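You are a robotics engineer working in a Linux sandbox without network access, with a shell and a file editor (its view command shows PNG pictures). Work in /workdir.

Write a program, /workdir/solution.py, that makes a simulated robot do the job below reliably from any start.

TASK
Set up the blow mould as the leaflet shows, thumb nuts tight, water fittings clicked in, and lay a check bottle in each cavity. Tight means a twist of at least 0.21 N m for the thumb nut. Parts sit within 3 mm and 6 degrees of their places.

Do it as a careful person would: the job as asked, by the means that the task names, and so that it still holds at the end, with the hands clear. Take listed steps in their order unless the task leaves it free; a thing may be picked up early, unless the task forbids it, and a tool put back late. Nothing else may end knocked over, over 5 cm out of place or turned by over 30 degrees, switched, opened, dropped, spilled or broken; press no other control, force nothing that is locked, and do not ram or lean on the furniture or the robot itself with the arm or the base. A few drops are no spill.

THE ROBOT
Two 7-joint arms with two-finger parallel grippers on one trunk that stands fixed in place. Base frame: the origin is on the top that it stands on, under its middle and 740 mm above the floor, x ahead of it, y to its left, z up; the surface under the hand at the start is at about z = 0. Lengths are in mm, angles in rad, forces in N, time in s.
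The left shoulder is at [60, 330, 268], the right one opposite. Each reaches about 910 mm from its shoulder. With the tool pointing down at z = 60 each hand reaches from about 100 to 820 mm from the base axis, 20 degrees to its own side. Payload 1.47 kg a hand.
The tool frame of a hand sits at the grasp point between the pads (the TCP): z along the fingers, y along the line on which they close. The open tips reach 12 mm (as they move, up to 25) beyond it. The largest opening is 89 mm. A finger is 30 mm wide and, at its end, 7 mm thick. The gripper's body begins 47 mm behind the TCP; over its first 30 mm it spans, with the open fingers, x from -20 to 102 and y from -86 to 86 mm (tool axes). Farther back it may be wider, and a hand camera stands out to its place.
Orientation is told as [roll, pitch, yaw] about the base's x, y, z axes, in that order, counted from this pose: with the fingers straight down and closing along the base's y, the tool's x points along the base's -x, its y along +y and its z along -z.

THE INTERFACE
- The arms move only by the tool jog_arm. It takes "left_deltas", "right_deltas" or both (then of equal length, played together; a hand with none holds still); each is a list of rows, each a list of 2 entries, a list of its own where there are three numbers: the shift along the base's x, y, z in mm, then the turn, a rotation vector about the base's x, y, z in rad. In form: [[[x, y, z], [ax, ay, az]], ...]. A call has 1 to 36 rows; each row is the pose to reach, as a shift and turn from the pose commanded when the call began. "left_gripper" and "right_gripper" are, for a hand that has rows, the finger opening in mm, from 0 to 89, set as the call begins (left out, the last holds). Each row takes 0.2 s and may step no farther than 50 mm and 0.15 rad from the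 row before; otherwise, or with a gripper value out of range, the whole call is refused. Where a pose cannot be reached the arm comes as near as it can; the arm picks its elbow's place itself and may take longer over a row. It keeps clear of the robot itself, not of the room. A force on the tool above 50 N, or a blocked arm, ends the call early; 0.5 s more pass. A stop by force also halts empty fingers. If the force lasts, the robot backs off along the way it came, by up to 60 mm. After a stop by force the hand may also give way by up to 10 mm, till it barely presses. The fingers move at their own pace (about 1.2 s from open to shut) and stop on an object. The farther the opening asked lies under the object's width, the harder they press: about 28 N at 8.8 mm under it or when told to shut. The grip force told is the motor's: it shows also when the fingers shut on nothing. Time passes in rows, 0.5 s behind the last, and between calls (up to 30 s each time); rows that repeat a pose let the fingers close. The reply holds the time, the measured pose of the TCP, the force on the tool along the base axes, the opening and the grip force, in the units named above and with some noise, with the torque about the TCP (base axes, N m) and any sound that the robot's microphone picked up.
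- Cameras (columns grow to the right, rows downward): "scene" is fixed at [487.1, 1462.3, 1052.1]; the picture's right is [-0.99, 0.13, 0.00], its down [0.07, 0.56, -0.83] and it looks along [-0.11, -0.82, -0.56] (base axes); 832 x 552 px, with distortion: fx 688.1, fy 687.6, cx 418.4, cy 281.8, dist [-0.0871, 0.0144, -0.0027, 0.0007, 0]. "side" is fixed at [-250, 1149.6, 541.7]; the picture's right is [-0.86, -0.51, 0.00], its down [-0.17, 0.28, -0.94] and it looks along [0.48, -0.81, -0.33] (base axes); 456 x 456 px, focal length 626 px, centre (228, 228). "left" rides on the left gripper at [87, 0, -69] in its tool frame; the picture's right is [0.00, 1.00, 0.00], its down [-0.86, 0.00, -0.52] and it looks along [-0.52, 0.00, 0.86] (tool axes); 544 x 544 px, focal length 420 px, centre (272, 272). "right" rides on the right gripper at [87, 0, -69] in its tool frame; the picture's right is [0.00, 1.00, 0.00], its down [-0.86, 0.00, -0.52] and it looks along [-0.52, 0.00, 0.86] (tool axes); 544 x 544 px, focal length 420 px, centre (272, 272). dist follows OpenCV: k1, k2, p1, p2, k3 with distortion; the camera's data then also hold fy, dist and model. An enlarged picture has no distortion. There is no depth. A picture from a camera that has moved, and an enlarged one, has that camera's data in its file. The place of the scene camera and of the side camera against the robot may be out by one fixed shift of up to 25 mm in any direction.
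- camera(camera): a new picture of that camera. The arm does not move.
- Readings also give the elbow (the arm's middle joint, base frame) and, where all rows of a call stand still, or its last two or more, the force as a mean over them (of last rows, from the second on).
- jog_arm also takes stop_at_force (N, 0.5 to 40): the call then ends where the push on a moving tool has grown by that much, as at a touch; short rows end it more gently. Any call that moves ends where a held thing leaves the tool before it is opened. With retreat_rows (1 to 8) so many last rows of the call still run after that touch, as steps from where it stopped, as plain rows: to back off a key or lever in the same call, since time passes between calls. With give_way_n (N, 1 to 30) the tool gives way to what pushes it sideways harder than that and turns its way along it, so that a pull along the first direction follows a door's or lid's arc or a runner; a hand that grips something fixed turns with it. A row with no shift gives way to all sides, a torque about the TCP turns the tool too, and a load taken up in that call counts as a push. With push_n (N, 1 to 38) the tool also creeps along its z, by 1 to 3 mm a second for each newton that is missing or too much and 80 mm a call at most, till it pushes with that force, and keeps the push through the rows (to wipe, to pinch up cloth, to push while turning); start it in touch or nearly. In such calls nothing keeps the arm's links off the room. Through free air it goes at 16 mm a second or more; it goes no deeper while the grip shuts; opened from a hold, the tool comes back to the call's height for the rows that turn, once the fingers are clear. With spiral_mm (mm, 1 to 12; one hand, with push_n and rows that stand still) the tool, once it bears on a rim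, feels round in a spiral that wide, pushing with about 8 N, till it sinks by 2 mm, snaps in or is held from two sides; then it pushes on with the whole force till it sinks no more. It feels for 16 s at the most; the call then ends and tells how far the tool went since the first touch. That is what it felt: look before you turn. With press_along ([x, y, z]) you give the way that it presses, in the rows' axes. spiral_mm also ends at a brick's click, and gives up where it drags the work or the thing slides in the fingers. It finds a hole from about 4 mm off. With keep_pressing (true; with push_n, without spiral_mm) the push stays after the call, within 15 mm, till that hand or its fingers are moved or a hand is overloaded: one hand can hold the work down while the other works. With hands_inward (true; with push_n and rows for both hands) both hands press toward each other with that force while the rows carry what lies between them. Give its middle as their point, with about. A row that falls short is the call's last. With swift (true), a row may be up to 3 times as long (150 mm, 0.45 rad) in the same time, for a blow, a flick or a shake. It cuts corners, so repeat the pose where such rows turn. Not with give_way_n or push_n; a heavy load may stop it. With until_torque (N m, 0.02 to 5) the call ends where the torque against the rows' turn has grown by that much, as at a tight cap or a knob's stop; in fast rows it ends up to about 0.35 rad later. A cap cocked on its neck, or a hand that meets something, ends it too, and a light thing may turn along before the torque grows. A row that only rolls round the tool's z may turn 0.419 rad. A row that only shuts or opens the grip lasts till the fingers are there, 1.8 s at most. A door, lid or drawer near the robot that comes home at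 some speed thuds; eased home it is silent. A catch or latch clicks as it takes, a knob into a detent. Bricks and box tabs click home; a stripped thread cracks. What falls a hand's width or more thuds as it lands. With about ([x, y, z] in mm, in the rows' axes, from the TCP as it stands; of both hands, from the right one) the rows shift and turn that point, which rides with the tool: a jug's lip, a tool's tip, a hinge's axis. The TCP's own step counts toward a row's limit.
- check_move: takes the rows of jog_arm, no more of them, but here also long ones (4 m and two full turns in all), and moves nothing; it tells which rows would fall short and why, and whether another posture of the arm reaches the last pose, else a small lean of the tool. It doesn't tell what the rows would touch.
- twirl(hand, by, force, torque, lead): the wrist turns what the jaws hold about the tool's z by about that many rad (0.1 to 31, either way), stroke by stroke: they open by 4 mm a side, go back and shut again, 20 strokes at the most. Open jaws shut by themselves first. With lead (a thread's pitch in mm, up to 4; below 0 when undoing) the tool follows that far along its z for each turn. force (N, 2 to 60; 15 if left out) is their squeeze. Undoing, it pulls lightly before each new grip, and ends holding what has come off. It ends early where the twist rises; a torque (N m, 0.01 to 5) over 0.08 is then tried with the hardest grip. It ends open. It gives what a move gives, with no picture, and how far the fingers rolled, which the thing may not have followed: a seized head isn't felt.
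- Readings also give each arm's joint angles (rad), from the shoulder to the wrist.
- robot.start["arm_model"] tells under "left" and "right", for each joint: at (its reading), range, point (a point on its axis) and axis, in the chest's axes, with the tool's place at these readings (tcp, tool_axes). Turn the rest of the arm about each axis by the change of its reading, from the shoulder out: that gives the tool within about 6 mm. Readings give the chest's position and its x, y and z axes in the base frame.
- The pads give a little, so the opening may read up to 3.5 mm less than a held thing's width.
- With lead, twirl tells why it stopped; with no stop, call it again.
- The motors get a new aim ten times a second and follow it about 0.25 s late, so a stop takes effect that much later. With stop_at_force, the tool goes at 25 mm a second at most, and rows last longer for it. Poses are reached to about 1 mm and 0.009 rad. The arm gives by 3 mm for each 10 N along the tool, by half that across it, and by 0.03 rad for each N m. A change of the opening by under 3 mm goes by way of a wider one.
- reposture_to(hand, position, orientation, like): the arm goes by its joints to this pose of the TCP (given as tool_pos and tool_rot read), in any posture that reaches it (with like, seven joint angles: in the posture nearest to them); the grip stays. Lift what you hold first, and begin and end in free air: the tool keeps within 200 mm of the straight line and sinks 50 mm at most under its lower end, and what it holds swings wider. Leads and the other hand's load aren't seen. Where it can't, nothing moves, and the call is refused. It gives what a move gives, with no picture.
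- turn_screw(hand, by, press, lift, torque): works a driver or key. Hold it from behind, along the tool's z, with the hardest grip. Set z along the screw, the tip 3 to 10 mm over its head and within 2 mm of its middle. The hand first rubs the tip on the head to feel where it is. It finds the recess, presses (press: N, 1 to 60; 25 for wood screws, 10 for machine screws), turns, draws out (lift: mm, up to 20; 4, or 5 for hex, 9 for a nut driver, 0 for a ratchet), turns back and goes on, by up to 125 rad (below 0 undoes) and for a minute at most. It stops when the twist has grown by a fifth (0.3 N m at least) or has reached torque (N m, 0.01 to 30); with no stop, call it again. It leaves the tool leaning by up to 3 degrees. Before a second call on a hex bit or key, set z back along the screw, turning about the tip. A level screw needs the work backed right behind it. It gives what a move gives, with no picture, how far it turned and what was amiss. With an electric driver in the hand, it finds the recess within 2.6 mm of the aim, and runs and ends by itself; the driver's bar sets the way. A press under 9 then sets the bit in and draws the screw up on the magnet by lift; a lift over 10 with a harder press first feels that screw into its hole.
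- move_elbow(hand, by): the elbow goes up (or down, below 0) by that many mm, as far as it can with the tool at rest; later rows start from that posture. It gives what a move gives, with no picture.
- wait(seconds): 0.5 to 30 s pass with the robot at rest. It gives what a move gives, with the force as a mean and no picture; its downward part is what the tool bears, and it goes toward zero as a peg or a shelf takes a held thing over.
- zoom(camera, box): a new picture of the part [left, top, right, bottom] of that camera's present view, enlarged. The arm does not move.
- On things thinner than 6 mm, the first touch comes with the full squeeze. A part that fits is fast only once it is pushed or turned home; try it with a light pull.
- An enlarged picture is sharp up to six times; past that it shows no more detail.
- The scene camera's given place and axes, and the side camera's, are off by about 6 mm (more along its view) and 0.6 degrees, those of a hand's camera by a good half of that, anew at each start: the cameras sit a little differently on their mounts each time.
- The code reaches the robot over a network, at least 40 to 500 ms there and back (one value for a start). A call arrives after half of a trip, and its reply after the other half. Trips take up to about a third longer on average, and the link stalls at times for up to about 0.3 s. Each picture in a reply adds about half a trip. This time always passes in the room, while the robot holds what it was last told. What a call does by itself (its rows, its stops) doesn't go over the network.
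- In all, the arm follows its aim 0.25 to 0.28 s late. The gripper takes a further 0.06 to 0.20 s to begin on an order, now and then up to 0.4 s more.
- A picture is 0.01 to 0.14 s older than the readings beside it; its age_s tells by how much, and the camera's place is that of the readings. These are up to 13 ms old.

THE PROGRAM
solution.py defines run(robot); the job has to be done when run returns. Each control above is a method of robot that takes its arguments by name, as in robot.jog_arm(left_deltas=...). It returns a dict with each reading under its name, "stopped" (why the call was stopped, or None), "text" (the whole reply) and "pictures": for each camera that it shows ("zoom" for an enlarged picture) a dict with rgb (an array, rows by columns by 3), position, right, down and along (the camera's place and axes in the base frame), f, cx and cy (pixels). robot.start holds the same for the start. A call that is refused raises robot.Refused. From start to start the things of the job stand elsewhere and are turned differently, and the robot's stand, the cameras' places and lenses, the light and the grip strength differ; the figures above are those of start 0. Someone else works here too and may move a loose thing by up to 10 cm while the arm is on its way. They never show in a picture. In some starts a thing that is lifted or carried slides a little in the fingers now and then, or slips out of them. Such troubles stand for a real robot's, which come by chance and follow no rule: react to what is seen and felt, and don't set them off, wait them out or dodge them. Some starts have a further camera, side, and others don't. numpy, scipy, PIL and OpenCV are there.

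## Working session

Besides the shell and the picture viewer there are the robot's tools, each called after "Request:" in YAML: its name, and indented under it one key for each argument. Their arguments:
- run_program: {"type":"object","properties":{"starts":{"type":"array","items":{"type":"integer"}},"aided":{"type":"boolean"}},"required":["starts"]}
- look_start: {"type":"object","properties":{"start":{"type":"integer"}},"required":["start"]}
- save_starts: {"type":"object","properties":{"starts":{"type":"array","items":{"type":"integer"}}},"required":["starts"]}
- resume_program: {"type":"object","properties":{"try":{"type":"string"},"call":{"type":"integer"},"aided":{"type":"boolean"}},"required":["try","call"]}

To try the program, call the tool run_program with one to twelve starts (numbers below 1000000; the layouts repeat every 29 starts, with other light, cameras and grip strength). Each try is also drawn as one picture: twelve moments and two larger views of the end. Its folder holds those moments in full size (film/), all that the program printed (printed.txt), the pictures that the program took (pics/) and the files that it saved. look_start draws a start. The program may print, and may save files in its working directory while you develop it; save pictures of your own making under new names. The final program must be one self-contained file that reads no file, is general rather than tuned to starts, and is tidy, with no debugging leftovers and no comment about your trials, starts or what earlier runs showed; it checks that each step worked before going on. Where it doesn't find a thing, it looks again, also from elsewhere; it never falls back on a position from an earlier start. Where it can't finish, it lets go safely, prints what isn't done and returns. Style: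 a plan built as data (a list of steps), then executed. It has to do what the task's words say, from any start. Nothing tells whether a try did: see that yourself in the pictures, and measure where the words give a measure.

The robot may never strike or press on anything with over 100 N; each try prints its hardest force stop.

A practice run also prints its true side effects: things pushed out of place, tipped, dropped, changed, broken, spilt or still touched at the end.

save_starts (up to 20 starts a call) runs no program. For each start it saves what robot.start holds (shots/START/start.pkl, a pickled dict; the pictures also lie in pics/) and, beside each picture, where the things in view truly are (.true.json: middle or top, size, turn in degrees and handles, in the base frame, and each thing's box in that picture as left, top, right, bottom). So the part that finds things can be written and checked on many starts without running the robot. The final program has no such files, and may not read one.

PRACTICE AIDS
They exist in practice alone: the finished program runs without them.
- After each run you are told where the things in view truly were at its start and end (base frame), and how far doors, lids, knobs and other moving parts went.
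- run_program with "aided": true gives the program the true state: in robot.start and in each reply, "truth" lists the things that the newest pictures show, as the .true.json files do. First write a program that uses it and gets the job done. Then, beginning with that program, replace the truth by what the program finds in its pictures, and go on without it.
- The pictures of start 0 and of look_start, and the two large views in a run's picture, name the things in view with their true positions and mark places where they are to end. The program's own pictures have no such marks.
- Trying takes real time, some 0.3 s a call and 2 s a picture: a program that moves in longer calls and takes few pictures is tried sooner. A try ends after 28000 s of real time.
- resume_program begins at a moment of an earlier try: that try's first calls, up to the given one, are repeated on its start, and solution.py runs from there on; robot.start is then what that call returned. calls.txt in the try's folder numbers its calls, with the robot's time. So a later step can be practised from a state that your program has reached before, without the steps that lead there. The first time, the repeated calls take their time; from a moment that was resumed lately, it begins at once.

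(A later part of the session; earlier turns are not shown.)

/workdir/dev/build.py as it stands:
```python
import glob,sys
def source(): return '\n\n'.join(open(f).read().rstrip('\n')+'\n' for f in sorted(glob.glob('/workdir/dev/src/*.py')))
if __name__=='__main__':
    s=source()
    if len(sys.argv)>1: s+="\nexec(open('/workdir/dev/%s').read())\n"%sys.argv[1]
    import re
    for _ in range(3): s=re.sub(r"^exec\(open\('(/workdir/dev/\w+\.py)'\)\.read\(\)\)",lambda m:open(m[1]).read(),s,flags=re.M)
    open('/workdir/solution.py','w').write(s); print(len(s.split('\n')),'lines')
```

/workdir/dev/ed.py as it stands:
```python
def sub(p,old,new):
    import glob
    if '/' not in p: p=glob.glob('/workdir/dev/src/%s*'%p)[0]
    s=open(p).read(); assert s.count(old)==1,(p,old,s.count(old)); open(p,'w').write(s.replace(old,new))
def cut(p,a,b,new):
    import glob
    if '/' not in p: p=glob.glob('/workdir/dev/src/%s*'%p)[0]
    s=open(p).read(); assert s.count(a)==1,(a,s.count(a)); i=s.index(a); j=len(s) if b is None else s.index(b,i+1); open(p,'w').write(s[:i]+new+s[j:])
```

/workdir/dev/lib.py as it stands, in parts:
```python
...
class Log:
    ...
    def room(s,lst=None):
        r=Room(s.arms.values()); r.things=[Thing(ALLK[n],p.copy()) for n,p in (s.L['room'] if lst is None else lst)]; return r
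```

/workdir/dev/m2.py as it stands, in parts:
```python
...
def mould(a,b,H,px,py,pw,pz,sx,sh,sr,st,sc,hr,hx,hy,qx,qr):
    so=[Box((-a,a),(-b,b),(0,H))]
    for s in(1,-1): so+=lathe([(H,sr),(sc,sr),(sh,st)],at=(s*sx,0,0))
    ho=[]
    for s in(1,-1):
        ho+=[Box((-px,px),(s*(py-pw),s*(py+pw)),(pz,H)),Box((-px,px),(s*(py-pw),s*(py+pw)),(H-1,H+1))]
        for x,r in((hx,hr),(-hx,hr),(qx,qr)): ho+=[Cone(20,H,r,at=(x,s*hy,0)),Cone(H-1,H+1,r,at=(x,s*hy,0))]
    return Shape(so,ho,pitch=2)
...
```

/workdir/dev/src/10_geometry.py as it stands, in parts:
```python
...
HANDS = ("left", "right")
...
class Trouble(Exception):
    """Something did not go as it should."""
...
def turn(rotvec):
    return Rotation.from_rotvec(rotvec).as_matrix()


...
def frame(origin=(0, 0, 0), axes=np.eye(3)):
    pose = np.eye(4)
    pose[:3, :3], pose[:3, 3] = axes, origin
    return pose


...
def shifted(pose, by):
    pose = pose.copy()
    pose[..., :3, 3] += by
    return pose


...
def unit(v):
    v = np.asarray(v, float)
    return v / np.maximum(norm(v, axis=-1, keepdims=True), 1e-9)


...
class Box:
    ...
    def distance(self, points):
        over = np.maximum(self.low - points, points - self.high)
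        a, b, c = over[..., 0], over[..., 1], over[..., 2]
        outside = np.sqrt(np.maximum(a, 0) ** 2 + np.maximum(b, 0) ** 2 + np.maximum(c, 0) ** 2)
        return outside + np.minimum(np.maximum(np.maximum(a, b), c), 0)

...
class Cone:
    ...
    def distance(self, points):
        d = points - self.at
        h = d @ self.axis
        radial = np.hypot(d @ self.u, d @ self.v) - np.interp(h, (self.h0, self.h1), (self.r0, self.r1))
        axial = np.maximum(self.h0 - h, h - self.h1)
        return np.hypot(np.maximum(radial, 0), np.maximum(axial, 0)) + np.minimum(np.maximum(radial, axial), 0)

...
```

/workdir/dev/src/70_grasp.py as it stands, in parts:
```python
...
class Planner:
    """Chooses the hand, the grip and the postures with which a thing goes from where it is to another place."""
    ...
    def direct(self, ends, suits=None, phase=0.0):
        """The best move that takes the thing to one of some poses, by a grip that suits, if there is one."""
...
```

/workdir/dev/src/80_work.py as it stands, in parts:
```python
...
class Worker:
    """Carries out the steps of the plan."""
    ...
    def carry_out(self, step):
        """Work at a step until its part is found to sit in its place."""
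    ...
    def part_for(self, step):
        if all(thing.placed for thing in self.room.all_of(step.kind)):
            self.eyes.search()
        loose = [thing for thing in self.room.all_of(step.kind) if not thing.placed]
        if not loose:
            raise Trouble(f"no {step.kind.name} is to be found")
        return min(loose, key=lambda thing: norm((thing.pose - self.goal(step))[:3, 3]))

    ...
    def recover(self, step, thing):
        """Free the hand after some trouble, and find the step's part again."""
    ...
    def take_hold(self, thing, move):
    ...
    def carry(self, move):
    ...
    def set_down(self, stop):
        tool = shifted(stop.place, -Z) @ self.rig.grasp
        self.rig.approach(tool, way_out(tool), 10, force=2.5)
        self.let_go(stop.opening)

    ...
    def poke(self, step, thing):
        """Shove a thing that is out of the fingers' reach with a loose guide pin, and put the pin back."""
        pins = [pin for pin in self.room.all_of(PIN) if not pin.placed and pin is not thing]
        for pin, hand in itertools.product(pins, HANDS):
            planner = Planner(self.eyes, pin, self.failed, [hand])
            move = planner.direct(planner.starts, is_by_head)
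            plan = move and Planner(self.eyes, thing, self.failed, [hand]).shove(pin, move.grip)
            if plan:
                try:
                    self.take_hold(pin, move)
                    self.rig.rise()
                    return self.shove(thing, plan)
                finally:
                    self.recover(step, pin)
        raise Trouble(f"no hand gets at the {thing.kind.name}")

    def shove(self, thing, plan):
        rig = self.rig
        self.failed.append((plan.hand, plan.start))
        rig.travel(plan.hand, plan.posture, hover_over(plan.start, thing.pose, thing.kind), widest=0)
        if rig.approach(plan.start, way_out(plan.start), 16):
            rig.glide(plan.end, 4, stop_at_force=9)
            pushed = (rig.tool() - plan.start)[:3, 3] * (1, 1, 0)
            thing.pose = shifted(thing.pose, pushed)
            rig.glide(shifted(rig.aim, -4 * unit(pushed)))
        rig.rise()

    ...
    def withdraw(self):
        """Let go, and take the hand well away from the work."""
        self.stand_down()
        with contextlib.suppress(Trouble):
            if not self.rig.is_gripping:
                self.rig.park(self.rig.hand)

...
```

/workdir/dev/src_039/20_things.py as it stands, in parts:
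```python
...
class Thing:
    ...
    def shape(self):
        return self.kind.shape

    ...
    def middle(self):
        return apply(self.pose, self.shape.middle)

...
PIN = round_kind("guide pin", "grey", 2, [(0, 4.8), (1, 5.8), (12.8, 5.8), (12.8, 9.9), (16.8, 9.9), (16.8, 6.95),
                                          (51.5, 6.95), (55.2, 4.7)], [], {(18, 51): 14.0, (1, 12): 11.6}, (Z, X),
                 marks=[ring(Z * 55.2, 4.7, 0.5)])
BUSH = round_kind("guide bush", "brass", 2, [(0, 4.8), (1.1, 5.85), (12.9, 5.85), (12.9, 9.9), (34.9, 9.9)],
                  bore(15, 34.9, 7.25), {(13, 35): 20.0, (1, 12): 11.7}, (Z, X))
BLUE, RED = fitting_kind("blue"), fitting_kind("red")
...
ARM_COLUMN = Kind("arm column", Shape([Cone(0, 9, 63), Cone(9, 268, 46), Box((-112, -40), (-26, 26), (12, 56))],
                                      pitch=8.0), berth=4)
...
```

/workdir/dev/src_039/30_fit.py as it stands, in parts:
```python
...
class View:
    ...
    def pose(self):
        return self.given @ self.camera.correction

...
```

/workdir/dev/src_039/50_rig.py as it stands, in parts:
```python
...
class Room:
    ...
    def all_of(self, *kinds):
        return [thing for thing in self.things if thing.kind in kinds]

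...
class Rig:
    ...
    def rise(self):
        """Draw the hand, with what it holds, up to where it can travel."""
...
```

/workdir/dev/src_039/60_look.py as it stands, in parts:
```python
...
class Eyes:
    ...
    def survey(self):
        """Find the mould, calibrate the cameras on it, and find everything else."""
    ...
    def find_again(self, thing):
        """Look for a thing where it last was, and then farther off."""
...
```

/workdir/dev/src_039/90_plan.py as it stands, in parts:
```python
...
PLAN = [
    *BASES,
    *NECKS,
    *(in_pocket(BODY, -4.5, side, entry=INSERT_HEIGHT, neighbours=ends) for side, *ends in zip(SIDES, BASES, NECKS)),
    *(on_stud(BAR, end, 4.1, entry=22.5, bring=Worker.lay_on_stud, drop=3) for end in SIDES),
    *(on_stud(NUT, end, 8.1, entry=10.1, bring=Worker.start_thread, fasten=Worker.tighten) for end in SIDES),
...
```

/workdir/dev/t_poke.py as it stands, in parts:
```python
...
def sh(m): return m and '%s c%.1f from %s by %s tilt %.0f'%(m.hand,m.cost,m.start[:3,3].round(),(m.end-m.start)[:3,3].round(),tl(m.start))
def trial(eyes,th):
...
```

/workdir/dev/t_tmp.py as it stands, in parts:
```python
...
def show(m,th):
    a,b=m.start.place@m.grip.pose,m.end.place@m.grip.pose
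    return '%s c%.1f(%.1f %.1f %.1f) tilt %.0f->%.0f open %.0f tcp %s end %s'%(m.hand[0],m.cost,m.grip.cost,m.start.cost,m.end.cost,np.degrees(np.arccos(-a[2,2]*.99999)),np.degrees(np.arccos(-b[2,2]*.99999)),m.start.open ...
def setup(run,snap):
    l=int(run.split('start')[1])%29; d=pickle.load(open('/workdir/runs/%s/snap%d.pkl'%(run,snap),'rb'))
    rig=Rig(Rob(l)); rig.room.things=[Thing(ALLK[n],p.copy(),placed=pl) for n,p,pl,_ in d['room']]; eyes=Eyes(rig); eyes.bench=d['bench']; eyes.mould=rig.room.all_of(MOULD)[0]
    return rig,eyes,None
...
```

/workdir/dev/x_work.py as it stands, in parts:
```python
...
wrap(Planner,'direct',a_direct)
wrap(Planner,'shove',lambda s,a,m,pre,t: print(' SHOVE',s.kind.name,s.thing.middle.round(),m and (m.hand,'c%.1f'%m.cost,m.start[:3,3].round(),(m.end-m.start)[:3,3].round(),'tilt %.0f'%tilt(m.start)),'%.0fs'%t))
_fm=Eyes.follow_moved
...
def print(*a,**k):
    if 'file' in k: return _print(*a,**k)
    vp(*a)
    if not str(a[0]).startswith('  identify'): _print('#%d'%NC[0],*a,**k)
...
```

View /workdir/v/a.png

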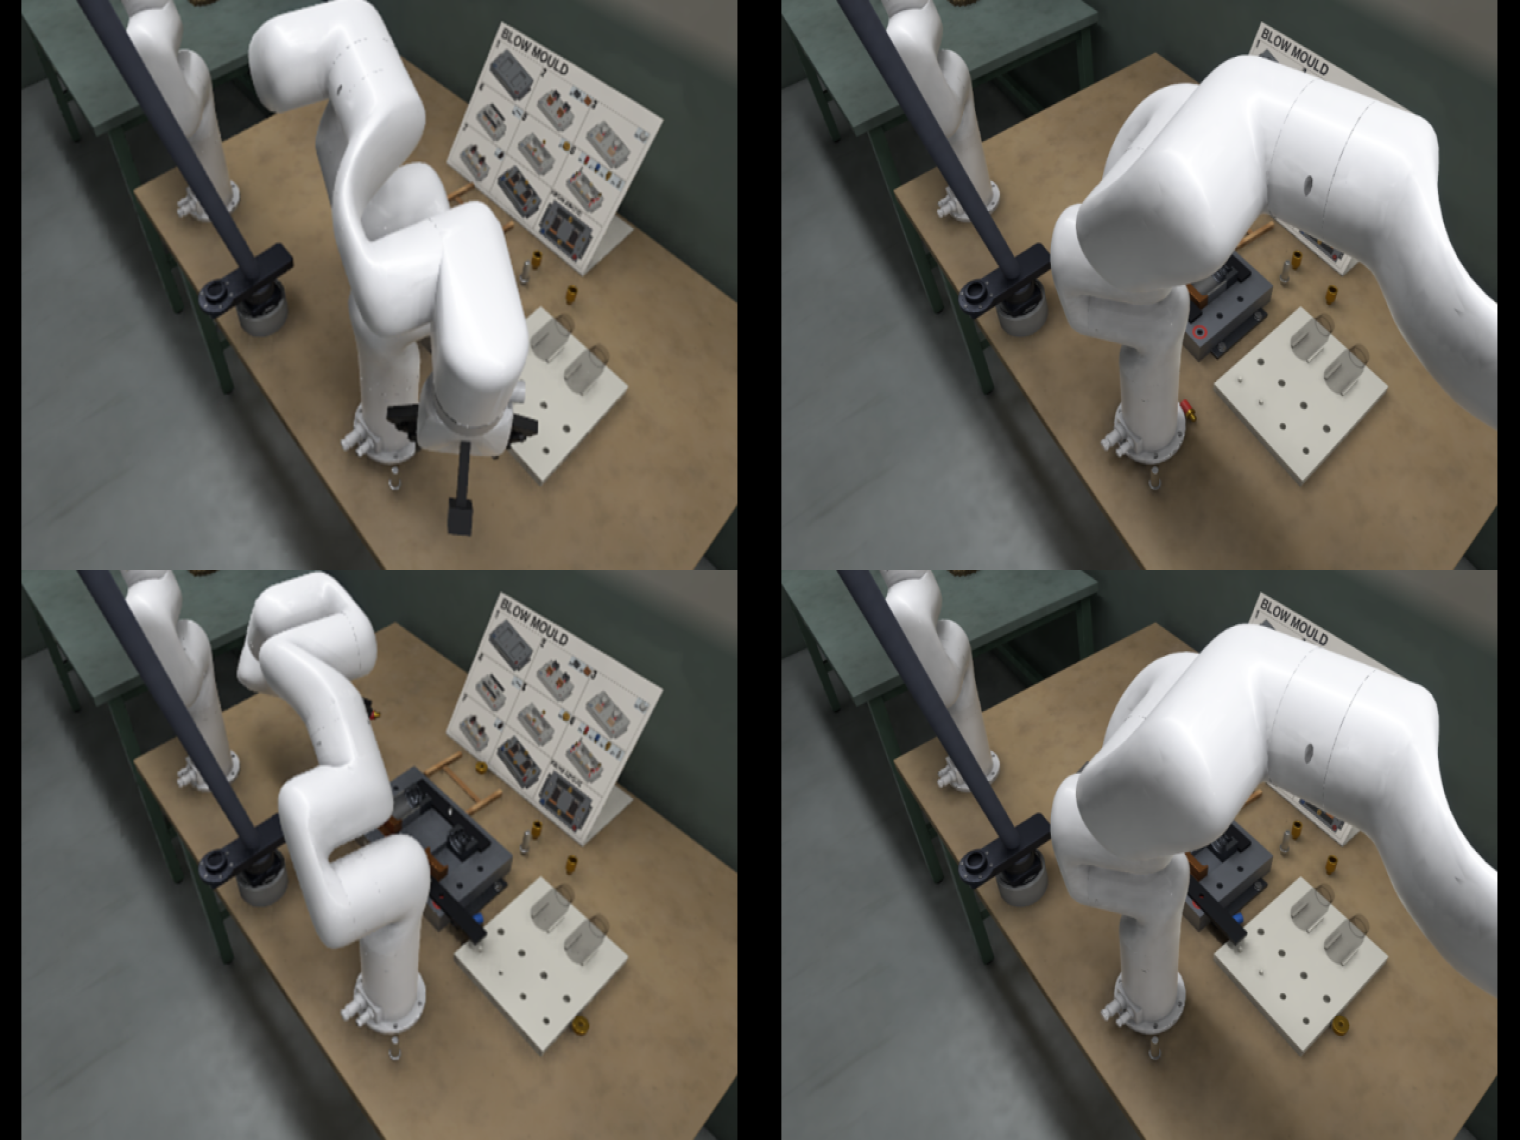

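```bash
cd /workdir; rm dev/resume.txt
cat > dev/x_poke.py <<'E'
exec(open('/workdir/dev/x_work.py').read())
import os
def _run(robot):
    w=Worker(robot); w.eyes.survey(); s=int(os.getcwd().split('start')[-1])
    kind,side,dy={7:(RED,-1,-15),36:(BUSH,1,10)}[s]
    step=[x for x in PLAN if x.kind is kind][-1]; th=w.part_for(step); r=9 if kind is RED else 10
    ax=turn(X*np.pi/2); spot=np.array([168,side*330+dy,r])
    for k in range(3):
        P=Planner(w.eyes,th,[]); places=np.array([frame(spot-a@kind.shape.middle,a)@l for a in (ax,ax.T) for l in kind.likes[::6]])
        m=P.direct(places); w.take_hold(th,m); w.carry(m); w.set_down(m.end); w.eyes.find_again(th); th=w.part_for(step); break
    print('LAID',th.middle.round())
    old=Planner.slides
    def slides(self):
        way=unit((np.array([60,side*330,0])-self.thing.middle)*(1,1,0)); d=norm((np.array([60,side*330,0])-self.thing.middle)[:2])-63-r+2.5
        yield way,np.array([0,5,10,d/2,d]),np.array([30,30,30,20,0.])
    Planner.slides=slides
    try: w.poke(step,th)
    except Trouble as e: print('SETUP',e)
    Planner.slides=old
    w.eyes.find_again(th); th=w.part_for(step); print('PUSHED TO',th.middle.round(),'r',norm((np.array([60,side*330,0])-th.middle)[:2]))
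    globals()['ATTEMPTS']=6
    try: w.carry_out(step); print('DONE')
    finally: w.withdraw()
E
sed -i "s/wrap(Planner,'shove',lambda s,a,m,pre,t: print(' SHOVE',/wrap(Planner,'shove',lambda s,a,m,pre,t: print(' POKE' if a else ' SHOVE',/" dev/x_work.py; python3 dev/build.py x_poke.py
```

```text
2491 lines
```

Request:
run_program:
  starts: [7,36]

```text
start 7: the program ran to its end; ended at 255 s after 118 calls; force stops 0; side effects: none; picture: runs/041_start7/film.png
truly, at the start (base frame, mm): base insert middle [130.0, -40.0, 19.0], turned -136.0 degrees; base insert middle [514.0, 267.0, 19.0], turned 30.0 degrees; body insert middle [53.0, 146.0, 19.0], turned -171.0 degrees; body insert middle [474.0, 176.0, 19.0], turned -52.0 degrees; neck insert middle [381.0, 96.0, 19.0], turned -148.0 degrees; neck insert middle [242.0, 180.0, 19.0], turned 179.0 degrees; clamp bar middle [450.0, -79.0, 16.0], turned -94.0 degrees; guide pin middle [456.0, -290.0, 28.0], turned 124.0 degrees; guide bush middle [504.0, -280.0, 18.0], turned -37.0 degrees; check bottle middle [383.0, -421.0, 42.0], turned -90.0 degrees; clamp bar middle [514.0, -84.0, 16.0], turned -94.0 degrees; guide pin middle [4.0, -411.0, 28.0], turned 167.0 degrees; guide bush middle [494.0, -380.0, 18.0], turned 161.0 degrees; check bottle middle [383.0, -501.0, 42.0], turned -90.0 degrees; thumb nut middle [249.0, -612.0, 7.0], turned 147.0 degrees; blue water fitting middle [246.0, -338.0, 14.0], turned 9.0 degrees
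truly, at the end (base frame, mm): base insert middle [130.0, -40.0, 19.0], turned -136.0 degrees; base insert middle [514.0, 267.0, 19.0], turned 30.0 degrees; body insert middle [53.0, 146.0, 19.0], turned -171.0 degrees; body insert middle [474.0, 176.0, 19.0], turned -52.0 degrees; neck insert middle [381.0, 96.0, 19.0], turned -148.0 degrees; neck insert middle [242.0, 180.0, 19.0], turned 179.0 degrees; clamp bar middle [450.0, -79.0, 16.0], turned -94.0 degrees; guide pin middle [456.0, -290.0, 28.0], turned 124.0 degrees; guide bush middle [504.0, -280.0, 18.0], turned -37.0 degrees; check bottle middle [383.0, -421.0, 42.0], turned -90.0 degrees; clamp bar middle [514.0, -84.0, 16.0], turned -94.0 degrees; guide pin middle [4.0, -411.0, 28.0], turned 167.0 degrees; guide bush middle [494.0, -380.0, 18.0], turned 161.0 degrees; check bottle middle [383.0, -501.0, 42.0], turned -90.0 degrees; thumb nut middle [249.0, -612.0, 7.0], turned 147.0 degrees; blue water fitting middle [246.0, -338.0, 14.0], turned 9.0 degrees
#118 Traceback (most recent call last):
  File "solution.py", line 2463, in run
    try: _run(Spy(robot))
         ~~~~^^^^^^^^^^^^
  File "solution.py", line 2476, in _run
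    m=P.direct(places); w.take_hold(th,m); w.carry(m); w.set_down(m.end); w.eyes.find_again(th); th=w.part_for(step); break
                        ~~~~~~~~~~~^^^^^^
  File "solution.py", line 2069, in take_hold
    rig, start, grip = self.rig, move.start, move.grip
                                 ^^^^^^^^^^
AttributeError: 'NoneType' object has no attribute 'start'

                                                                                                                                                                                                                                                                                                                                                                                                                                                                                                                                                                                                                                                                                                                                                                                                                                                                                                                                                                                                                                                                                                                                                                                                                                                
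fitted 0 calls 118 views 47 real 304 cpu 60 mem 259

start 36: the program ran to its end; ended at 286 s after 134 calls; force stops 0; side effects: none; picture: runs/041_start36/film.png
truly, at the start (base frame, mm): base insert middle [130.0, -40.0, 19.0], turned -136.0 degrees; base insert middle [514.0, 267.0, 19.0], turned 30.0 degrees; body insert middle [53.0, 146.0, 19.0], turned -171.0 degrees; body insert middle [474.0, 176.0, 19.0], turned -52.0 degrees; neck insert middle [381.0, 96.0, 19.0], turned -148.0 degrees; neck insert middle [242.0, 180.0, 19.0], turned 179.0 degrees; clamp bar middle [450.0, -79.0, 16.0], turned -94.0 degrees; guide pin middle [456.0, -290.0, 28.0], turned 124.0 degrees; guide bush middle [504.0, -280.0, 18.0], turned -37.0 degrees; check bottle middle [383.0, -421.0, 42.0], turned -90.0 degrees; clamp bar middle [514.0, -84.0, 16.0], turned -94.0 degrees; guide pin middle [4.0, -411.0, 28.0], turned 167.0 degrees; guide bush middle [494.0, -380.0, 18.0], turned 161.0 degrees; check bottle middle [383.0, -501.0, 42.0], turned -90.0 degrees; thumb nut middle [249.0, -612.0, 7.0], turned 147.0 degrees; blue water fitting middle [246.0, -338.0, 14.0], turned 9.0 degrees
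truly, at the end (base frame, mm): base insert middle [130.0, -40.0, 19.0], turned -136.0 degrees; base insert middle [514.0, 267.0, 19.0], turned 30.0 degrees; body insert middle [53.0, 146.0, 19.0], turned -171.0 degrees; body insert middle [474.0, 176.0, 19.0], turned -52.0 degrees; neck insert middle [381.0, 96.0, 19.0], turned -148.0 degrees; neck insert middle [242.0, 180.0, 19.0], turned 179.0 degrees; clamp bar middle [450.0, -79.0, 16.0], turned -94.0 degrees; guide pin middle [456.0, -290.0, 28.0], turned 124.0 degrees; guide bush middle [504.0, -280.0, 18.0], turned -37.0 degrees; check bottle middle [383.0, -421.0, 42.0], turned -90.0 degrees; clamp bar middle [514.0, -84.0, 16.0], turned -94.0 degrees; guide pin middle [4.0, -411.0, 28.0], turned 167.0 degrees; guide bush middle [494.0, -380.0, 18.0], turned 161.0 degrees; check bottle middle [383.0, -501.0, 42.0], turned -90.0 degrees; thumb nut middle [249.0, -612.0, 7.0], turned 147.0 degrees; blue water fitting middle [246.0, -338.0, 14.0], turned 9.0 degrees
#129 Traceback (most recent call last):
  File "solution.py", line 2463, in run
    try: _run(Spy(robot))
         ~~~~^^^^^^^^^^^^
  File "solution.py", line 2476, in _run
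    m=P.direct(places); w.take_hold(th,m); w.carry(m); w.set_down(m.end); w.eyes.find_again(th); th=w.part_for(step); break
                        ~~~~~~~~~~~^^^^^^
  File "solution.py", line 2069, in take_hold
    rig, start, grip = self.rig, move.start, move.grip
                                 ^^^^^^^^^^
AttributeError: 'NoneType' object has no attribute 'start'

                                                                                                                                                                                                                                                                                                                                                                                                                                                                                                                                                                                                                                                                                                                                                                                                                                                                                                                                                                                                                                                                                                                                                                                                                                                
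fitted 0 calls 129 views 48 real 326 cpu 69 mem 260
```

```bash
cd /workdir; cat > /tmp/a.py <<'E'
exec(open('/workdir/dev/t_tmp.py').read().split("if __name__")[0])
for kind,side,dy in ((RED,-1,-60),(BUSH,1,40)):
    rig,eyes,_=setup('039_start94',123); th=rig.room.all_of(kind)[0]
    if kind is BUSH: th=min(rig.room.all_of(kind),key=lambda t:norm(t.middle-(333,-278,40)))
    for x in (160,175,190,210):
        spot=np.array([x,side*330+dy,9 if kind is RED else 10]); 
        axs=[turn(Z*t)@turn(X*np.pi/2) for t in np.arange(8)*np.pi/4]
        P=Planner(eyes,th,[]); places=np.array([frame(spot-a@kind.shape.middle,a)@l for a in axs for l in kind.likes[::2]])
        t=time.time(); m=P.direct(places); print(kind.name,x,m and show(m,th),m and m.end.place[:3,2],time.time()-t,flush=True)
        if m: break
E
python3 /tmp/a.py
```

```text
red water fitting 160 r c7.1(2.2 2.7 1.9) tilt 60->30 open 14 tcp [ 1.  0. 19.] end [ 142. -390.    9.] [ 1. -0.  0.] 18.686899423599243
guide bush 160 r c5.2(2.1 0.7 2.1) tilt 30->60 open 14 tcp [-7.  0. 15.] end [148. 382.  10.] [ 0.71 -0.71  0.  ] 25.5129873752594
```

```bash
cd /workdir; cat > /tmp/e.py <<'E'
exec(open('/workdir/dev/ed.py').read())
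p='/workdir/dev/x_poke.py'
sub(p,"{7:(RED,-1,-15),36:(BUSH,1,10)}","{7:(RED,-1,-45),36:(BUSH,1,40)}")
cut(p,"    ax=turn(X*np.pi/2)","    print('LAID'","""    axs=[turn(Z*t)@turn(X*np.pi/2) for t in np.arange(8)*np.pi/4]
    for x,y in ((160,dy),(160,dy*4/3),(175,dy*4/3),(190,dy*4/3)):
        spot=np.array([x,side*330+y,r]); P=Planner(w.eyes,th,[])
        m=P.direct(np.array([frame(spot-a@kind.shape.middle,a)@l for a in axs for l in kind.likes[::2]]))
        if m: break
    w.take_hold(th,m); w.carry(m); w.set_down(m.end); w.eyes.find_again(th); th=w.part_for(step)
""")
sub(p,"yield way,np.array([0,5,10,d/2,d]),np.array([30,30,30,20,0.])","yield way,np.array([0,5,10,d/2,d-8,d-4,d]),np.array([30,30,30,20,8,4,0.])")
E
python3 /tmp/e.py; python3 dev/build.py x_poke.py
```

```text
2493 lines
```

Request:
run_program:
  starts: [7,36]

```text
start 7: the program ran to its end; ended at 497 s after 216 calls; force stops 0; side effects: none; picture: runs/042_start7/film.png
truly, at the start (base frame, mm): base insert middle [130.0, -40.0, 19.0], turned -136.0 degrees; base insert middle [514.0, 267.0, 19.0], turned 30.0 degrees; body insert middle [53.0, 146.0, 19.0], turned -171.0 degrees; body insert middle [474.0, 176.0, 19.0], turned -52.0 degrees; neck insert middle [381.0, 96.0, 19.0], turned -148.0 degrees; neck insert middle [242.0, 180.0, 19.0], turned 179.0 degrees; clamp bar middle [450.0, -79.0, 16.0], turned -94.0 degrees; guide pin middle [456.0, -290.0, 28.0], turned 124.0 degrees; guide bush middle [504.0, -280.0, 18.0], turned -37.0 degrees; check bottle middle [383.0, -421.0, 42.0], turned -90.0 degrees; clamp bar middle [514.0, -84.0, 16.0], turned -94.0 degrees; guide pin middle [4.0, -411.0, 28.0], turned 167.0 degrees; guide bush middle [494.0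, -380.0, 18.0], turned 161.0 degrees; check bottle middle [383.0, -501.0, 42.0], turned -90.0 degrees; thumb nut middle [249.0, -612.0, 7.0], turned 147.0 degrees; blue water fitting middle [246.0, -338.0, 14.0], turned 9.0 degrees
truly, at the end (base frame, mm): base insert middle [130.0, -40.0, 19.0], turned -136.0 degrees; base insert middle [514.0, 267.0, 19.0], turned 30.0 degrees; body insert middle [53.0, 146.0, 19.0], turned -171.0 degrees; body insert middle [474.0, 176.0, 19.0], turned -52.0 degrees; neck insert middle [381.0, 96.0, 19.0], turned -148.0 degrees; neck insert middle [242.0, 180.0, 19.0], turned 179.0 degrees; clamp bar middle [450.0, -79.0, 16.0], turned -94.0 degrees; guide pin middle [456.0, -290.0, 28.0], turned 124.0 degrees; guide bush middle [504.0, -280.0, 18.0], turned -37.0 degrees; check bottle middle [383.0, -421.0, 42.0], turned -90.0 degrees; clamp bar middle [514.0, -84.0, 16.0], turned -94.0 degrees; guide pin middle [4.0, -411.0, 28.0], turned 167.0 degrees; guide bush middle [494.0, -380.0, 18.0], turned 161.0 degrees; check bottle middle [383.0, -501.0, 42.0], turned -90.0 degrees; thumb nut middle [249.0, -612.0, 7.0], turned 147.0 degrees; blue water fitting middle [246.0, -338.0, 14.0], turned 9.0 degrees
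#149 LAID [ 161. -381.    9.]
#149  POKE red water fitting [ 161. -381.    9.] None 1s
#149 SETUP no hand gets at the red water fitting
#156 PUSHED TO [ 160. -381.    9.] r 112.30056964934631
#214 DONE
                                                                                                                                                                                                                                                                                                                                                                                                                                                                                                                                                                                                                                                                                                                                                                                                                                                                                                                                                                                                                                                                                                                                                                                                                                                
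fitted 1 calls 216 views 64 real 432 cpu 94 mem 291

start 36: the program ran to its end; ended at 413 s after 186 calls; force stops 0; side effects: none; picture: runs/042_start36/film.png
truly, at the start (base frame, mm): base insert middle [130.0, -40.0, 19.0], turned -136.0 degrees; base insert middle [514.0, 267.0, 19.0], turned 30.0 degrees; body insert middle [53.0, 146.0, 19.0], turned -171.0 degrees; body insert middle [474.0, 176.0, 19.0], turned -52.0 degrees; neck insert middle [381.0, 96.0, 19.0], turned -148.0 degrees; neck insert middle [242.0, 180.0, 19.0], turned 179.0 degrees; clamp bar middle [450.0, -79.0, 16.0], turned -94.0 degrees; guide pin middle [456.0, -290.0, 28.0], turned 124.0 degrees; guide bush middle [504.0, -280.0, 18.0], turned -37.0 degrees; check bottle middle [383.0, -421.0, 42.0], turned -90.0 degrees; clamp bar middle [514.0, -84.0, 16.0], turned -94.0 degrees; guide pin middle [4.0, -411.0, 28.0], turned 167.0 degrees; guide bush middle [494.0, -380.0, 18.0], turned 161.0 degrees; check bottle middle [383.0, -501.0, 42.0], turned -90.0 degrees; thumb nut middle [249.0, -612.0, 7.0], turned 147.0 degrees; blue water fitting middle [246.0, -338.0, 14.0], turned 9.0 degrees
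truly, at the end (base frame, mm): base insert middle [130.0, -40.0, 19.0], turned -136.0 degrees; base insert middle [514.0, 267.0, 19.0], turned 30.0 degrees; body insert middle [53.0, 146.0, 19.0], turned -171.0 degrees; body insert middle [474.0, 176.0, 19.0], turned -52.0 degrees; neck insert middle [381.0, 96.0, 19.0], turned -148.0 degrees; neck insert middle [242.0, 180.0, 19.0], turned 179.0 degrees; clamp bar middle [450.0, -79.0, 16.0], turned -94.0 degrees; guide pin middle [456.0, -290.0, 28.0], turned 124.0 degrees; guide bush middle [161.0, 370.0, 10.0], turned 44.0 degrees; check bottle middle [383.0, -421.0, 42.0], turned -90.0 degrees; clamp bar middle [514.0, -84.0, 16.0], turned -94.0 degrees; guide pin middle [4.0, -411.0, 28.0], turned 167.0 degrees; guide bush middle [333.0, -278.0, 45.0], turned -138.0 degrees; check bottle middle [383.0, -501.0, 42.0], turned -90.0 degrees; thumb nut middle [249.0, -612.0, 7.0], turned 147.0 degrees; blue water fitting middle [246.0, -338.0, 14.0], turned 9.0 degrees
#153 LAID [ 494. -380.   17.]
#153  POKE guide bush [ 494. -380.   17.] None 1s
#153 SETUP no hand gets at the guide bush
#158 PUSHED TO [ 495. -380.   17.] r 832.4877626392879
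#179 DONE
                                                                                                                                                                                                                                                                                                                                                                                                                                                                                                                                                                                                                                                                                                                                                                                                                                                                                                                                                                                                                                                                                                                                                                                                                                                
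fitted 1 calls 181 views 58 real 363 cpu 85 mem 291
```

```bash
cd /workdir; cat > /tmp/a.py <<'E'
exec(open('/workdir/dev/t_poke.py').read().split("if __name__")[0])
import os
for r in sorted(glob.glob('/workdir/runs/039_*'))[::-1]:
    run=os.path.basename(r); sn=min(int(os.path.basename(f)[4:-4]) for f in glob.glob(r+'/snap*.pkl')); rig,eyes,_=setup(run,sn)
    print(run,sn,eyes.mould.pose[:2,3].round(),[p.middle.round() for p in rig.room.all_of(PIN)],'free %.0f'%rig.room.distance(np.array([[190,-345,10.]]),rig.room.all_of(ARM_COLUMN),200,False)[0])
E
python3 /tmp/a.py
```

```text
Traceback (most recent call last):
  File "/tmp/a.py", line 1, in <module>
    exec(open('/workdir/dev/t_poke.py').read().split("if __name__")[0])
    ~~~~^^^^^^^^^^^^^^^^^^^^^^^^^^^^^^^^^^^^^^^^^^^^^^^^^^^^^^^^^^^^^^^
  File "<string>", line 1
    exec(open('/workdir/dev/t_tmp.py').read().split("
                                                    ^
SyntaxError: unterminated string literal (detected at line 1)
```

```bash
cd /workdir; sed -i "1s/.*/__name__='x'; exec(open('\/workdir\/dev\/t_poke.py').read())/" /tmp/a.py; python3 /tmp/a.py
```

```text
039_start98 117 [ 305. -150.] [array([ 177., -326.,   28.]), array([ 126., -140.,   28.])] free 14
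039_start96 120 [305. -50.] [array([ 344., -505.,   28.]), array([108.,  15.,  28.])] free -8
039_start94 123 [ 305. -150.] [array([   3., -411.,   28.]), array([ 455., -291.,   28.])] free 10
039_start92 127 [305. -50.] [array([  93., -136.,   28.]), array([ 526., -140.,   28.])] free 5
039_start91 144 [305.   0.] [array([496., -75.,  28.]), array([ 352., -179.,   16.])] free 4
039_start90 121 [ 305. -250.] [array([ 493., -382.,   28.]), array([ 448., -385.,   28.])] free 15
039_start114 115 [305. 150.] [array([ 272., -316.,   28.]), array([  48., -213.,   28.])] free 77
039_start113 125 [305. -50.] [array([ 344., -551.,   28.]), array([ 526., -145.,   28.])] free -0
039_start112 132 [305. -50.] [array([ 242., -546.,   28.]), array([ 487., -127.,   28.])] free -0
039_start106 116 [ 305. -150.] [array([  67., -238.,   28.]), array([  66., -455.,   28.])] free 10
039_start105 111 [305. 250.] [array([385.,  73.,   9.]), array([ 413., -234.,   28.])] free 111
039_start101 125 [305. -50.] [array([ 436., -183.,   28.]), array([ 524., -244.,   28.])] free -7
```

```bash
cd /workdir; cat > dev/x_poke_setup.py <<'E'
def lay_move(eyes,th):
    kind=th.kind; r=9 if kind is RED else 10; axs=[turn(Z*t)@turn(X*np.pi/2) for t in (0,np.pi,.4,np.pi+.4,-.4,np.pi-.4)]
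    for x,y in ((175,-345),(190,-345),(205,-360),(220,-330)):
        m=Planner(eyes,th,[]).direct(np.array([frame(np.array([x,y,r])-a@kind.shape.middle,a)@l for a in axs for l in kind.likes[::2]]))
        if m: return m
def to_column(self):
    v=(np.array([60,-330,0])-self.thing.middle)*(1,1,0); d=norm(v)-63-9.5+3
    yield unit(v),np.array([0,5,10,d/2,d-8,d-4,d]),np.array([30,30,30,20,8,4,0.])
E
cat > /tmp/a.py <<'E'
import sys
__name__='x'; exec(open('/workdir/dev/t_poke.py').read()); exec(open('/workdir/dev/x_poke_setup.py').read())
run,sn,kind={'a':('039_start105',111,RED),'b':('039_start114',115,BLUE)}[sys.argv[1]]
rig,eyes,_=setup(run,sn); th=rig.room.all_of(kind)[0]; m=lay_move(eyes,th); print(show(m,th)); th.pose=m.end.place
print([(t.kind.name,t.middle.round()) for t in rig.room.things if norm(t.middle-th.middle)<200])
old=Planner.slides; Planner.slides=to_column; Planner.by_way_of_bench,bw=(lambda s:None),Planner.by_way_of_bench
print(trial(eyes,th))
for pin,hand in itertools.product(eyes.room.all_of(PIN),HANDS):
    Q=Planner(eyes,pin,[],[hand]); pick=Q.direct(Q.starts,is_by_head); print(hand,pick and sh(Planner(eyes,th,[],[hand]).shove(pin,pick.grip)))
Planner.slides=old; Planner.by_way_of_bench=bw
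v=(np.array([60,-330,0])-th.middle)*(1,1,0); th.pose=shifted(th.pose,v-72*unit(v)); print(th.middle,trial(eyes,th))
E
(python3 /tmp/a.py a > /tmp/p1.txt 2>&1 &); python3 /tmp/a.py b; sleep 20; cat /tmp/p1.txt
```

```text
r c5.6(2.2 1.2 1.9) tilt 60->30 open 14 tcp [ 1.  0. 19.] end [ 168. -328.   10.]
[('arm column', array([  35., -330.,  134.])), ('blue water fitting', array([ 175., -345.,   10.])), ('red water fitting', array([ 353., -299.,   18.])), ('guide pin', array([ 272., -316.,   28.])), ('guide pin', array([  48., -213.,   28.]))]
shove right c1.9 from [ 208. -349.   30.] by [-46.   6.   0.] tilt 29 2s
left left c21.9 from [ 200. -303.   52.] by [-23.   3.   0.] tilt 46
right right c1.6 from [ 224. -351.   62.] by [-46.   6.   0.] tilt 29
left None
right None
[ 131.4  -339.31   10.  ] poke right c1.9 from [ 175. -305.   52.] by [  42. -155.    0.] tilt 46 grip z 37 58s
l c5.3(2.1 0.7 2.5) tilt 30->60 open 14 tcp [-7.  0. 15.] end [ 168. -362.    9.]
[('arm column', array([  35., -330.,  134.])), ('red water fitting', array([ 175., -345.,    9.])), ('thumb nut', array([ 218., -224.,    7.]))]
shove left c1.9 from [ 207. -328.   25.] by [-46.   6.   0.] tilt 46 1s
left None
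right None
left left c5.9 from [ 205. -297.   51.] by [-42.   5.   0.] tilt 46
right right c1.6 from [ 222. -351.   61.] by [-46.   6.   0.] tilt 29
[ 131.4  -339.31    9.  ] poke right c1.9 from [ 174. -299.   51.] by [  41. -155.    0.] tilt 46 grip z 37 55s
```

```bash
cd /workdir; cat > /tmp/e.py <<'E'
exec(open('/workdir/dev/ed.py').read())
cut('80','        pins = [pin for pin in','    def shove(self','''        pins, options = [pin for pin in self.room.all_of(PIN) if not pin.placed and pin is not thing], []
        for pin, hand in itertools.product(pins, HANDS):
            planner = Planner(self.eyes, pin, self.failed, [hand])
            move = planner.direct(planner.starts, is_by_head)
            plan = move and Planner(self.eyes, thing, self.failed, [hand]).shove(pin, move.grip)
            options += [(plan.cost + move.start.cost, pin, move, plan)] if plan else []
        if not options:
            raise Trouble(f"no hand gets at the {thing.kind.name}")
        _, pin, move, plan = min(options, key=lambda option: option[0])
        try:
            self.take_hold(pin, move)
            self.rig.rise()
            self.shove(thing, plan)
        finally:
            self.recover(step, pin)

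''')
E
python3 /tmp/e.py; cat > dev/x_poke.py <<'E'
exec(open('/workdir/dev/x_work.py').read())
exec(open('/workdir/dev/x_poke_setup.py').read())
import os
def _run(robot):
    w=Worker(robot); w.eyes.survey(); s=int(os.getcwd().split('start')[-1])
    kind={105:RED,114:BLUE}[s]
    step=[x for x in PLAN if x.kind is kind][-1]; th=w.part_for(step)
    m=lay_move(w.eyes,th); w.take_hold(th,m); w.carry(m); w.set_down(m.end); w.eyes.find_again(th); th=w.part_for(step)
    print('LAID',th.middle.round())
    for k in range(2):
        old=Planner.slides; Planner.slides=to_column
        try: w.poke(step,th)
        except Trouble as e: print('SETUP',e)
        Planner.slides=old
        w.eyes.find_again(th); th=w.part_for(step); r=norm((np.array([60,-330,0])-th.middle)[:2]); print('PUSHED TO',th.middle.round(),'r',r)
        if r<80: break
    globals()['ATTEMPTS']=7
    try: w.carry_out(step); print('DONE')
    finally: w.withdraw()
E
python3 dev/build.py x_poke.py
```

```text
2497 lines
```

Request:
run_program:
  starts: [105,114]

```text
start 105: the program ran to its end; ended at 1418 s after 505 calls; force stops 0; side effects: mould water1 on the floor; picture: runs/043_start105/film.png
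truly, at the start (base frame, mm): base insert middle [287.0, 480.0, 19.0], turned -24.0 degrees; base insert middle [402.0, 469.0, 19.0], turned 80.0 degrees; body insert middle [73.0, 467.0, 19.0], turned 74.0 degrees; body insert middle [167.0, 645.0, 19.0], turned 16.0 degrees; neck insert middle [394.0, 695.0, 19.0], turned 174.0 degrees; neck insert middle [415.0, 595.0, 19.0], turned 13.0 degrees; clamp bar middle [450.0, 313.0, 16.0], turned -90.0 degrees; guide pin middle [386.0, 72.0, 9.0], turned -166.0 degrees; guide bush middle [532.0, -49.0, 18.0], turned 58.0 degrees; check bottle middle [372.0, -22.0, 42.0], turned -89.0 degrees; clamp bar middle [514.0, 313.0, 16.0], turned -90.0 degrees; guide pin middle [413.0, -234.0, 28.0], turned -29.0 degrees; guide bush middle [367.0, -246.0, 18.0], turned -57.0 degrees; check bottle middle [374.0, -102.0, 42.0], turned -89.0 degrees; thumb nut middle [218.0, -224.0, 7.0], turned 50.0 degrees; blue water fitting middle [478.0, 135.0, 18.0], turned -149.0 degrees
truly, at the end (base frame, mm): base insert middle [287.0, 480.0, 19.0], turned -24.0 degrees; base insert middle [402.0, 469.0, 19.0], turned 80.0 degrees; body insert middle [73.0, 467.0, 19.0], turned 74.0 degrees; body insert middle [167.0, 645.0, 19.0], turned 16.0 degrees; neck insert middle [394.0, 695.0, 19.0], turned 174.0 degrees; neck insert middle [415.0, 595.0, 19.0], turned 13.0 degrees; clamp bar middle [450.0, 313.0, 16.0], turned -90.0 degrees; guide pin middle [386.0, 72.0, 9.0], turned -166.0 degrees; guide bush middle [532.0, -49.0, 18.0], turned 58.0 degrees; check bottle middle [372.0, -22.0, 42.0], turned -89.0 degrees; clamp bar middle [514.0, 313.0, 16.0], turned -90.0 degrees; guide pin middle [413.0, -234.0, 28.0], turned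 -28.0 degrees; guide bush middle [367.0, -246.0, 18.0], turned -57.0 degrees; check bottle middle [374.0, -102.0, 42.0], turned -89.0 degrees; thumb nut middle [218.0, -224.0, 7.0], turned 50.0 degrees; blue water fitting middle [478.0, 135.0, 18.0], turned -149.0 degrees
.]), 'tilt 29') 1s
#200 PUSHED TO [ 138. -328.    9.] r 78.14856542107887
#212  SHOVE red water fitting [ 138. -328.    9.] ('right', 'c2.4', array([ 156., -286.,   23.]), array([  41., -155.,    0.]), 'tilt 46') 8s
#254  SHOVE red water fitting [ 132. -355.    9.] ('right', 'c3.9', array([ 169., -327.,   23.]), array([ -41., -155.,    0.]), 'tilt 46') 7s
#324  SHOVE red water fitting [ 115. -369.    9.] None 7s
#324  POKE red water fitting [ 115. -369.    9.] None 4s
#324  POKE red water fitting [ 115. -369.    9.] ('right', 'c2.7', array([ 173., -349.,   51.]), array([  -0., -160.,    0.]), 'tilt 46') 4s
#500 Traceback (most recent call last):
  File "solution.py", line 2465, in run
    try: _run(Spy(robot))
         ~~~~^^^^^^^^^^^^
  File "solution.py", line 2494, in _run
    try: w.carry_out(step); print('DONE')
         ~~~~~~~~~~~^^^^^^
  File "solution.py", line 2446, in co
    vp('== STEP',step.name,'call',NC[0],'real %.0f'%(time.time()-T0)); snap(s); _co(s,step)
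                                                                                ~~~^^^^^^^^
  File "solution.py", line 1969, in carry_out
    raise Trouble(f"gave up on the {step.name}")
<run_path>.Trouble: gave up on the red water fitting on the red side

                                                                                                                                                                                                                                                                                                                                                                                                                                                                                                                                                                                                                                                                                                                                                                                                                                                                                                                                                                                                                                                                                                                                                                                                                                                
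fitted 0 calls 500 views 168 real 1429 cpu 418 mem 345

start 114: the program ran to its end; ended at 305 s after 133 calls; force stops 0; side effects: none; picture: runs/043_start114/film.png
truly, at the start (base frame, mm): base insert middle [165.0, 416.0, 19.0], turned -8.0 degrees; base insert middle [524.0, 419.0, 19.0], turned -175.0 degrees; body insert middle [95.0, 178.0, 19.0], turned 158.0 degrees; body insert middle [449.0, 544.0, 19.0], turned 28.0 degrees; neck insert middle [290.0, 375.0, 19.0], turned 32.0 degrees; neck insert middle [205.0, 525.0, 19.0], turned -27.0 degrees; clamp bar middle [454.0, 221.0, 16.0], turned -93.0 degrees; guide pin middle [272.0, -316.0, 28.0], turned 120.0 degrees; guide bush middle [195.0, 77.0, 18.0], turned 23.0 degrees; check bottle middle [383.0, -121.0, 42.0], turned -90.0 degrees; clamp bar middle [518.0, 218.0, 16.0], turned -93.0 degrees; guide pin middle [48.0, -213.0, 28.0], turned 56.0 degrees; guide bush middle [89.0, 23.0, 18.0], turned -139.0 degrees; check bottle middle [383.0, -201.0, 42.0], turned -90.0 degrees; thumb nut middle [281.0, -30.0, 9.0], turned 162.0 degrees; blue water fitting middle [524.0, -145.0, 18.0], turned 33.0 degrees
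truly, at the end (base frame, mm): base insert middle [165.0, 416.0, 19.0], turned -8.0 degrees; base insert middle [524.0, 419.0, 19.0], turned -175.0 degrees; body insert middle [95.0, 178.0, 19.0], turned 158.0 degrees; body insert middle [449.0, 544.0, 19.0], turned 28.0 degrees; neck insert middle [290.0, 375.0, 19.0], turned 32.0 degrees; neck insert middle [205.0, 525.0, 19.0], turned -27.0 degrees; clamp bar middle [454.0, 221.0, 16.0], turned -93.0 degrees; guide pin middle [272.0, -316.0, 28.0], turned 120.0 degrees; guide bush middle [195.0, 77.0, 18.0], turned 23.0 degrees; check bottle middle [383.0, -121.0, 42.0], turned -90.0 degrees; clamp bar middle [518.0, 218.0, 16.0], turned -93.0 degrees; guide pin middle [48.0, -213.0, 28.0], turned 56.0 degrees; guide bush middle [89.0, 23.0, 18.0], turned -139.0 degrees; check bottle middle [383.0, -201.0, 42.0], turned -90.0 degrees; thumb nut middle [281.0, -30.0, 9.0], turned 162.0 degrees; blue water fitting middle [190.0, -413.0, 9.0], turned 29.0 degrees
#133 Traceback (most recent call last):
  File "solution.py", line 2465, in run
    try: _run(Spy(robot))
         ~~~~^^^^^^^^^^^^
  File "solution.py", line 2484, in _run
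    m=lay_move(w.eyes,th); w.take_hold(th,m); w.carry(m); w.set_down(m.end); w.eyes.find_again(th); th=w.part_for(step)
                                                          ~~~~~~~~~~^^^^^^^
  File "solution.py", line 2104, in set_down
    self.rig.approach(tool, way_out(tool), 10, force=2.5)
    ~~~~~~~~~~~~~~~~~^^^^^^^^^^^^^^^^^^^^^^^^^^^^^^^^^^^^
  File "solution.py", line 1213, in approach
    if not self.glide(shifted(pose, way * last), 5, stop_at_force=force):
           ~~~~~~~~~~^^^^^^^^^^^^^^^^^^^^^^^^^^^^^^^^^^^^^^^^^^^^^^^^^^^
  File "solution.py", line 1155, in glide
    reply = self.jog(self.line_to(pose, pace), **options)
  File "solution.py", line 1150, in jog
    return self.command("jog_arm", poses[-1], **self.rows(poses), **options)
           ~~~~~~~~~~~~^^^^^^^^^^^^^^^^^^^^^^^^^^^^^^^^^^^^^^^^^^^^^^^^^^^^^
  File "solution.py", line 1137, in command
    raise Trouble(f"the {thing.kind.name} slipped out of the fingers")
<run_path>.Trouble: the blue water fitting slipped out of the fingers

                                                                                                                                                                                                                                                                                                                                                                                                                                                                                                                                                                                                                                                                                                                                                                                                                                                                                                                                                                                                                                                                                                                                                                                                                                                
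fitted 0 calls 133 views 47 real 250 cpu 63 mem 278
```

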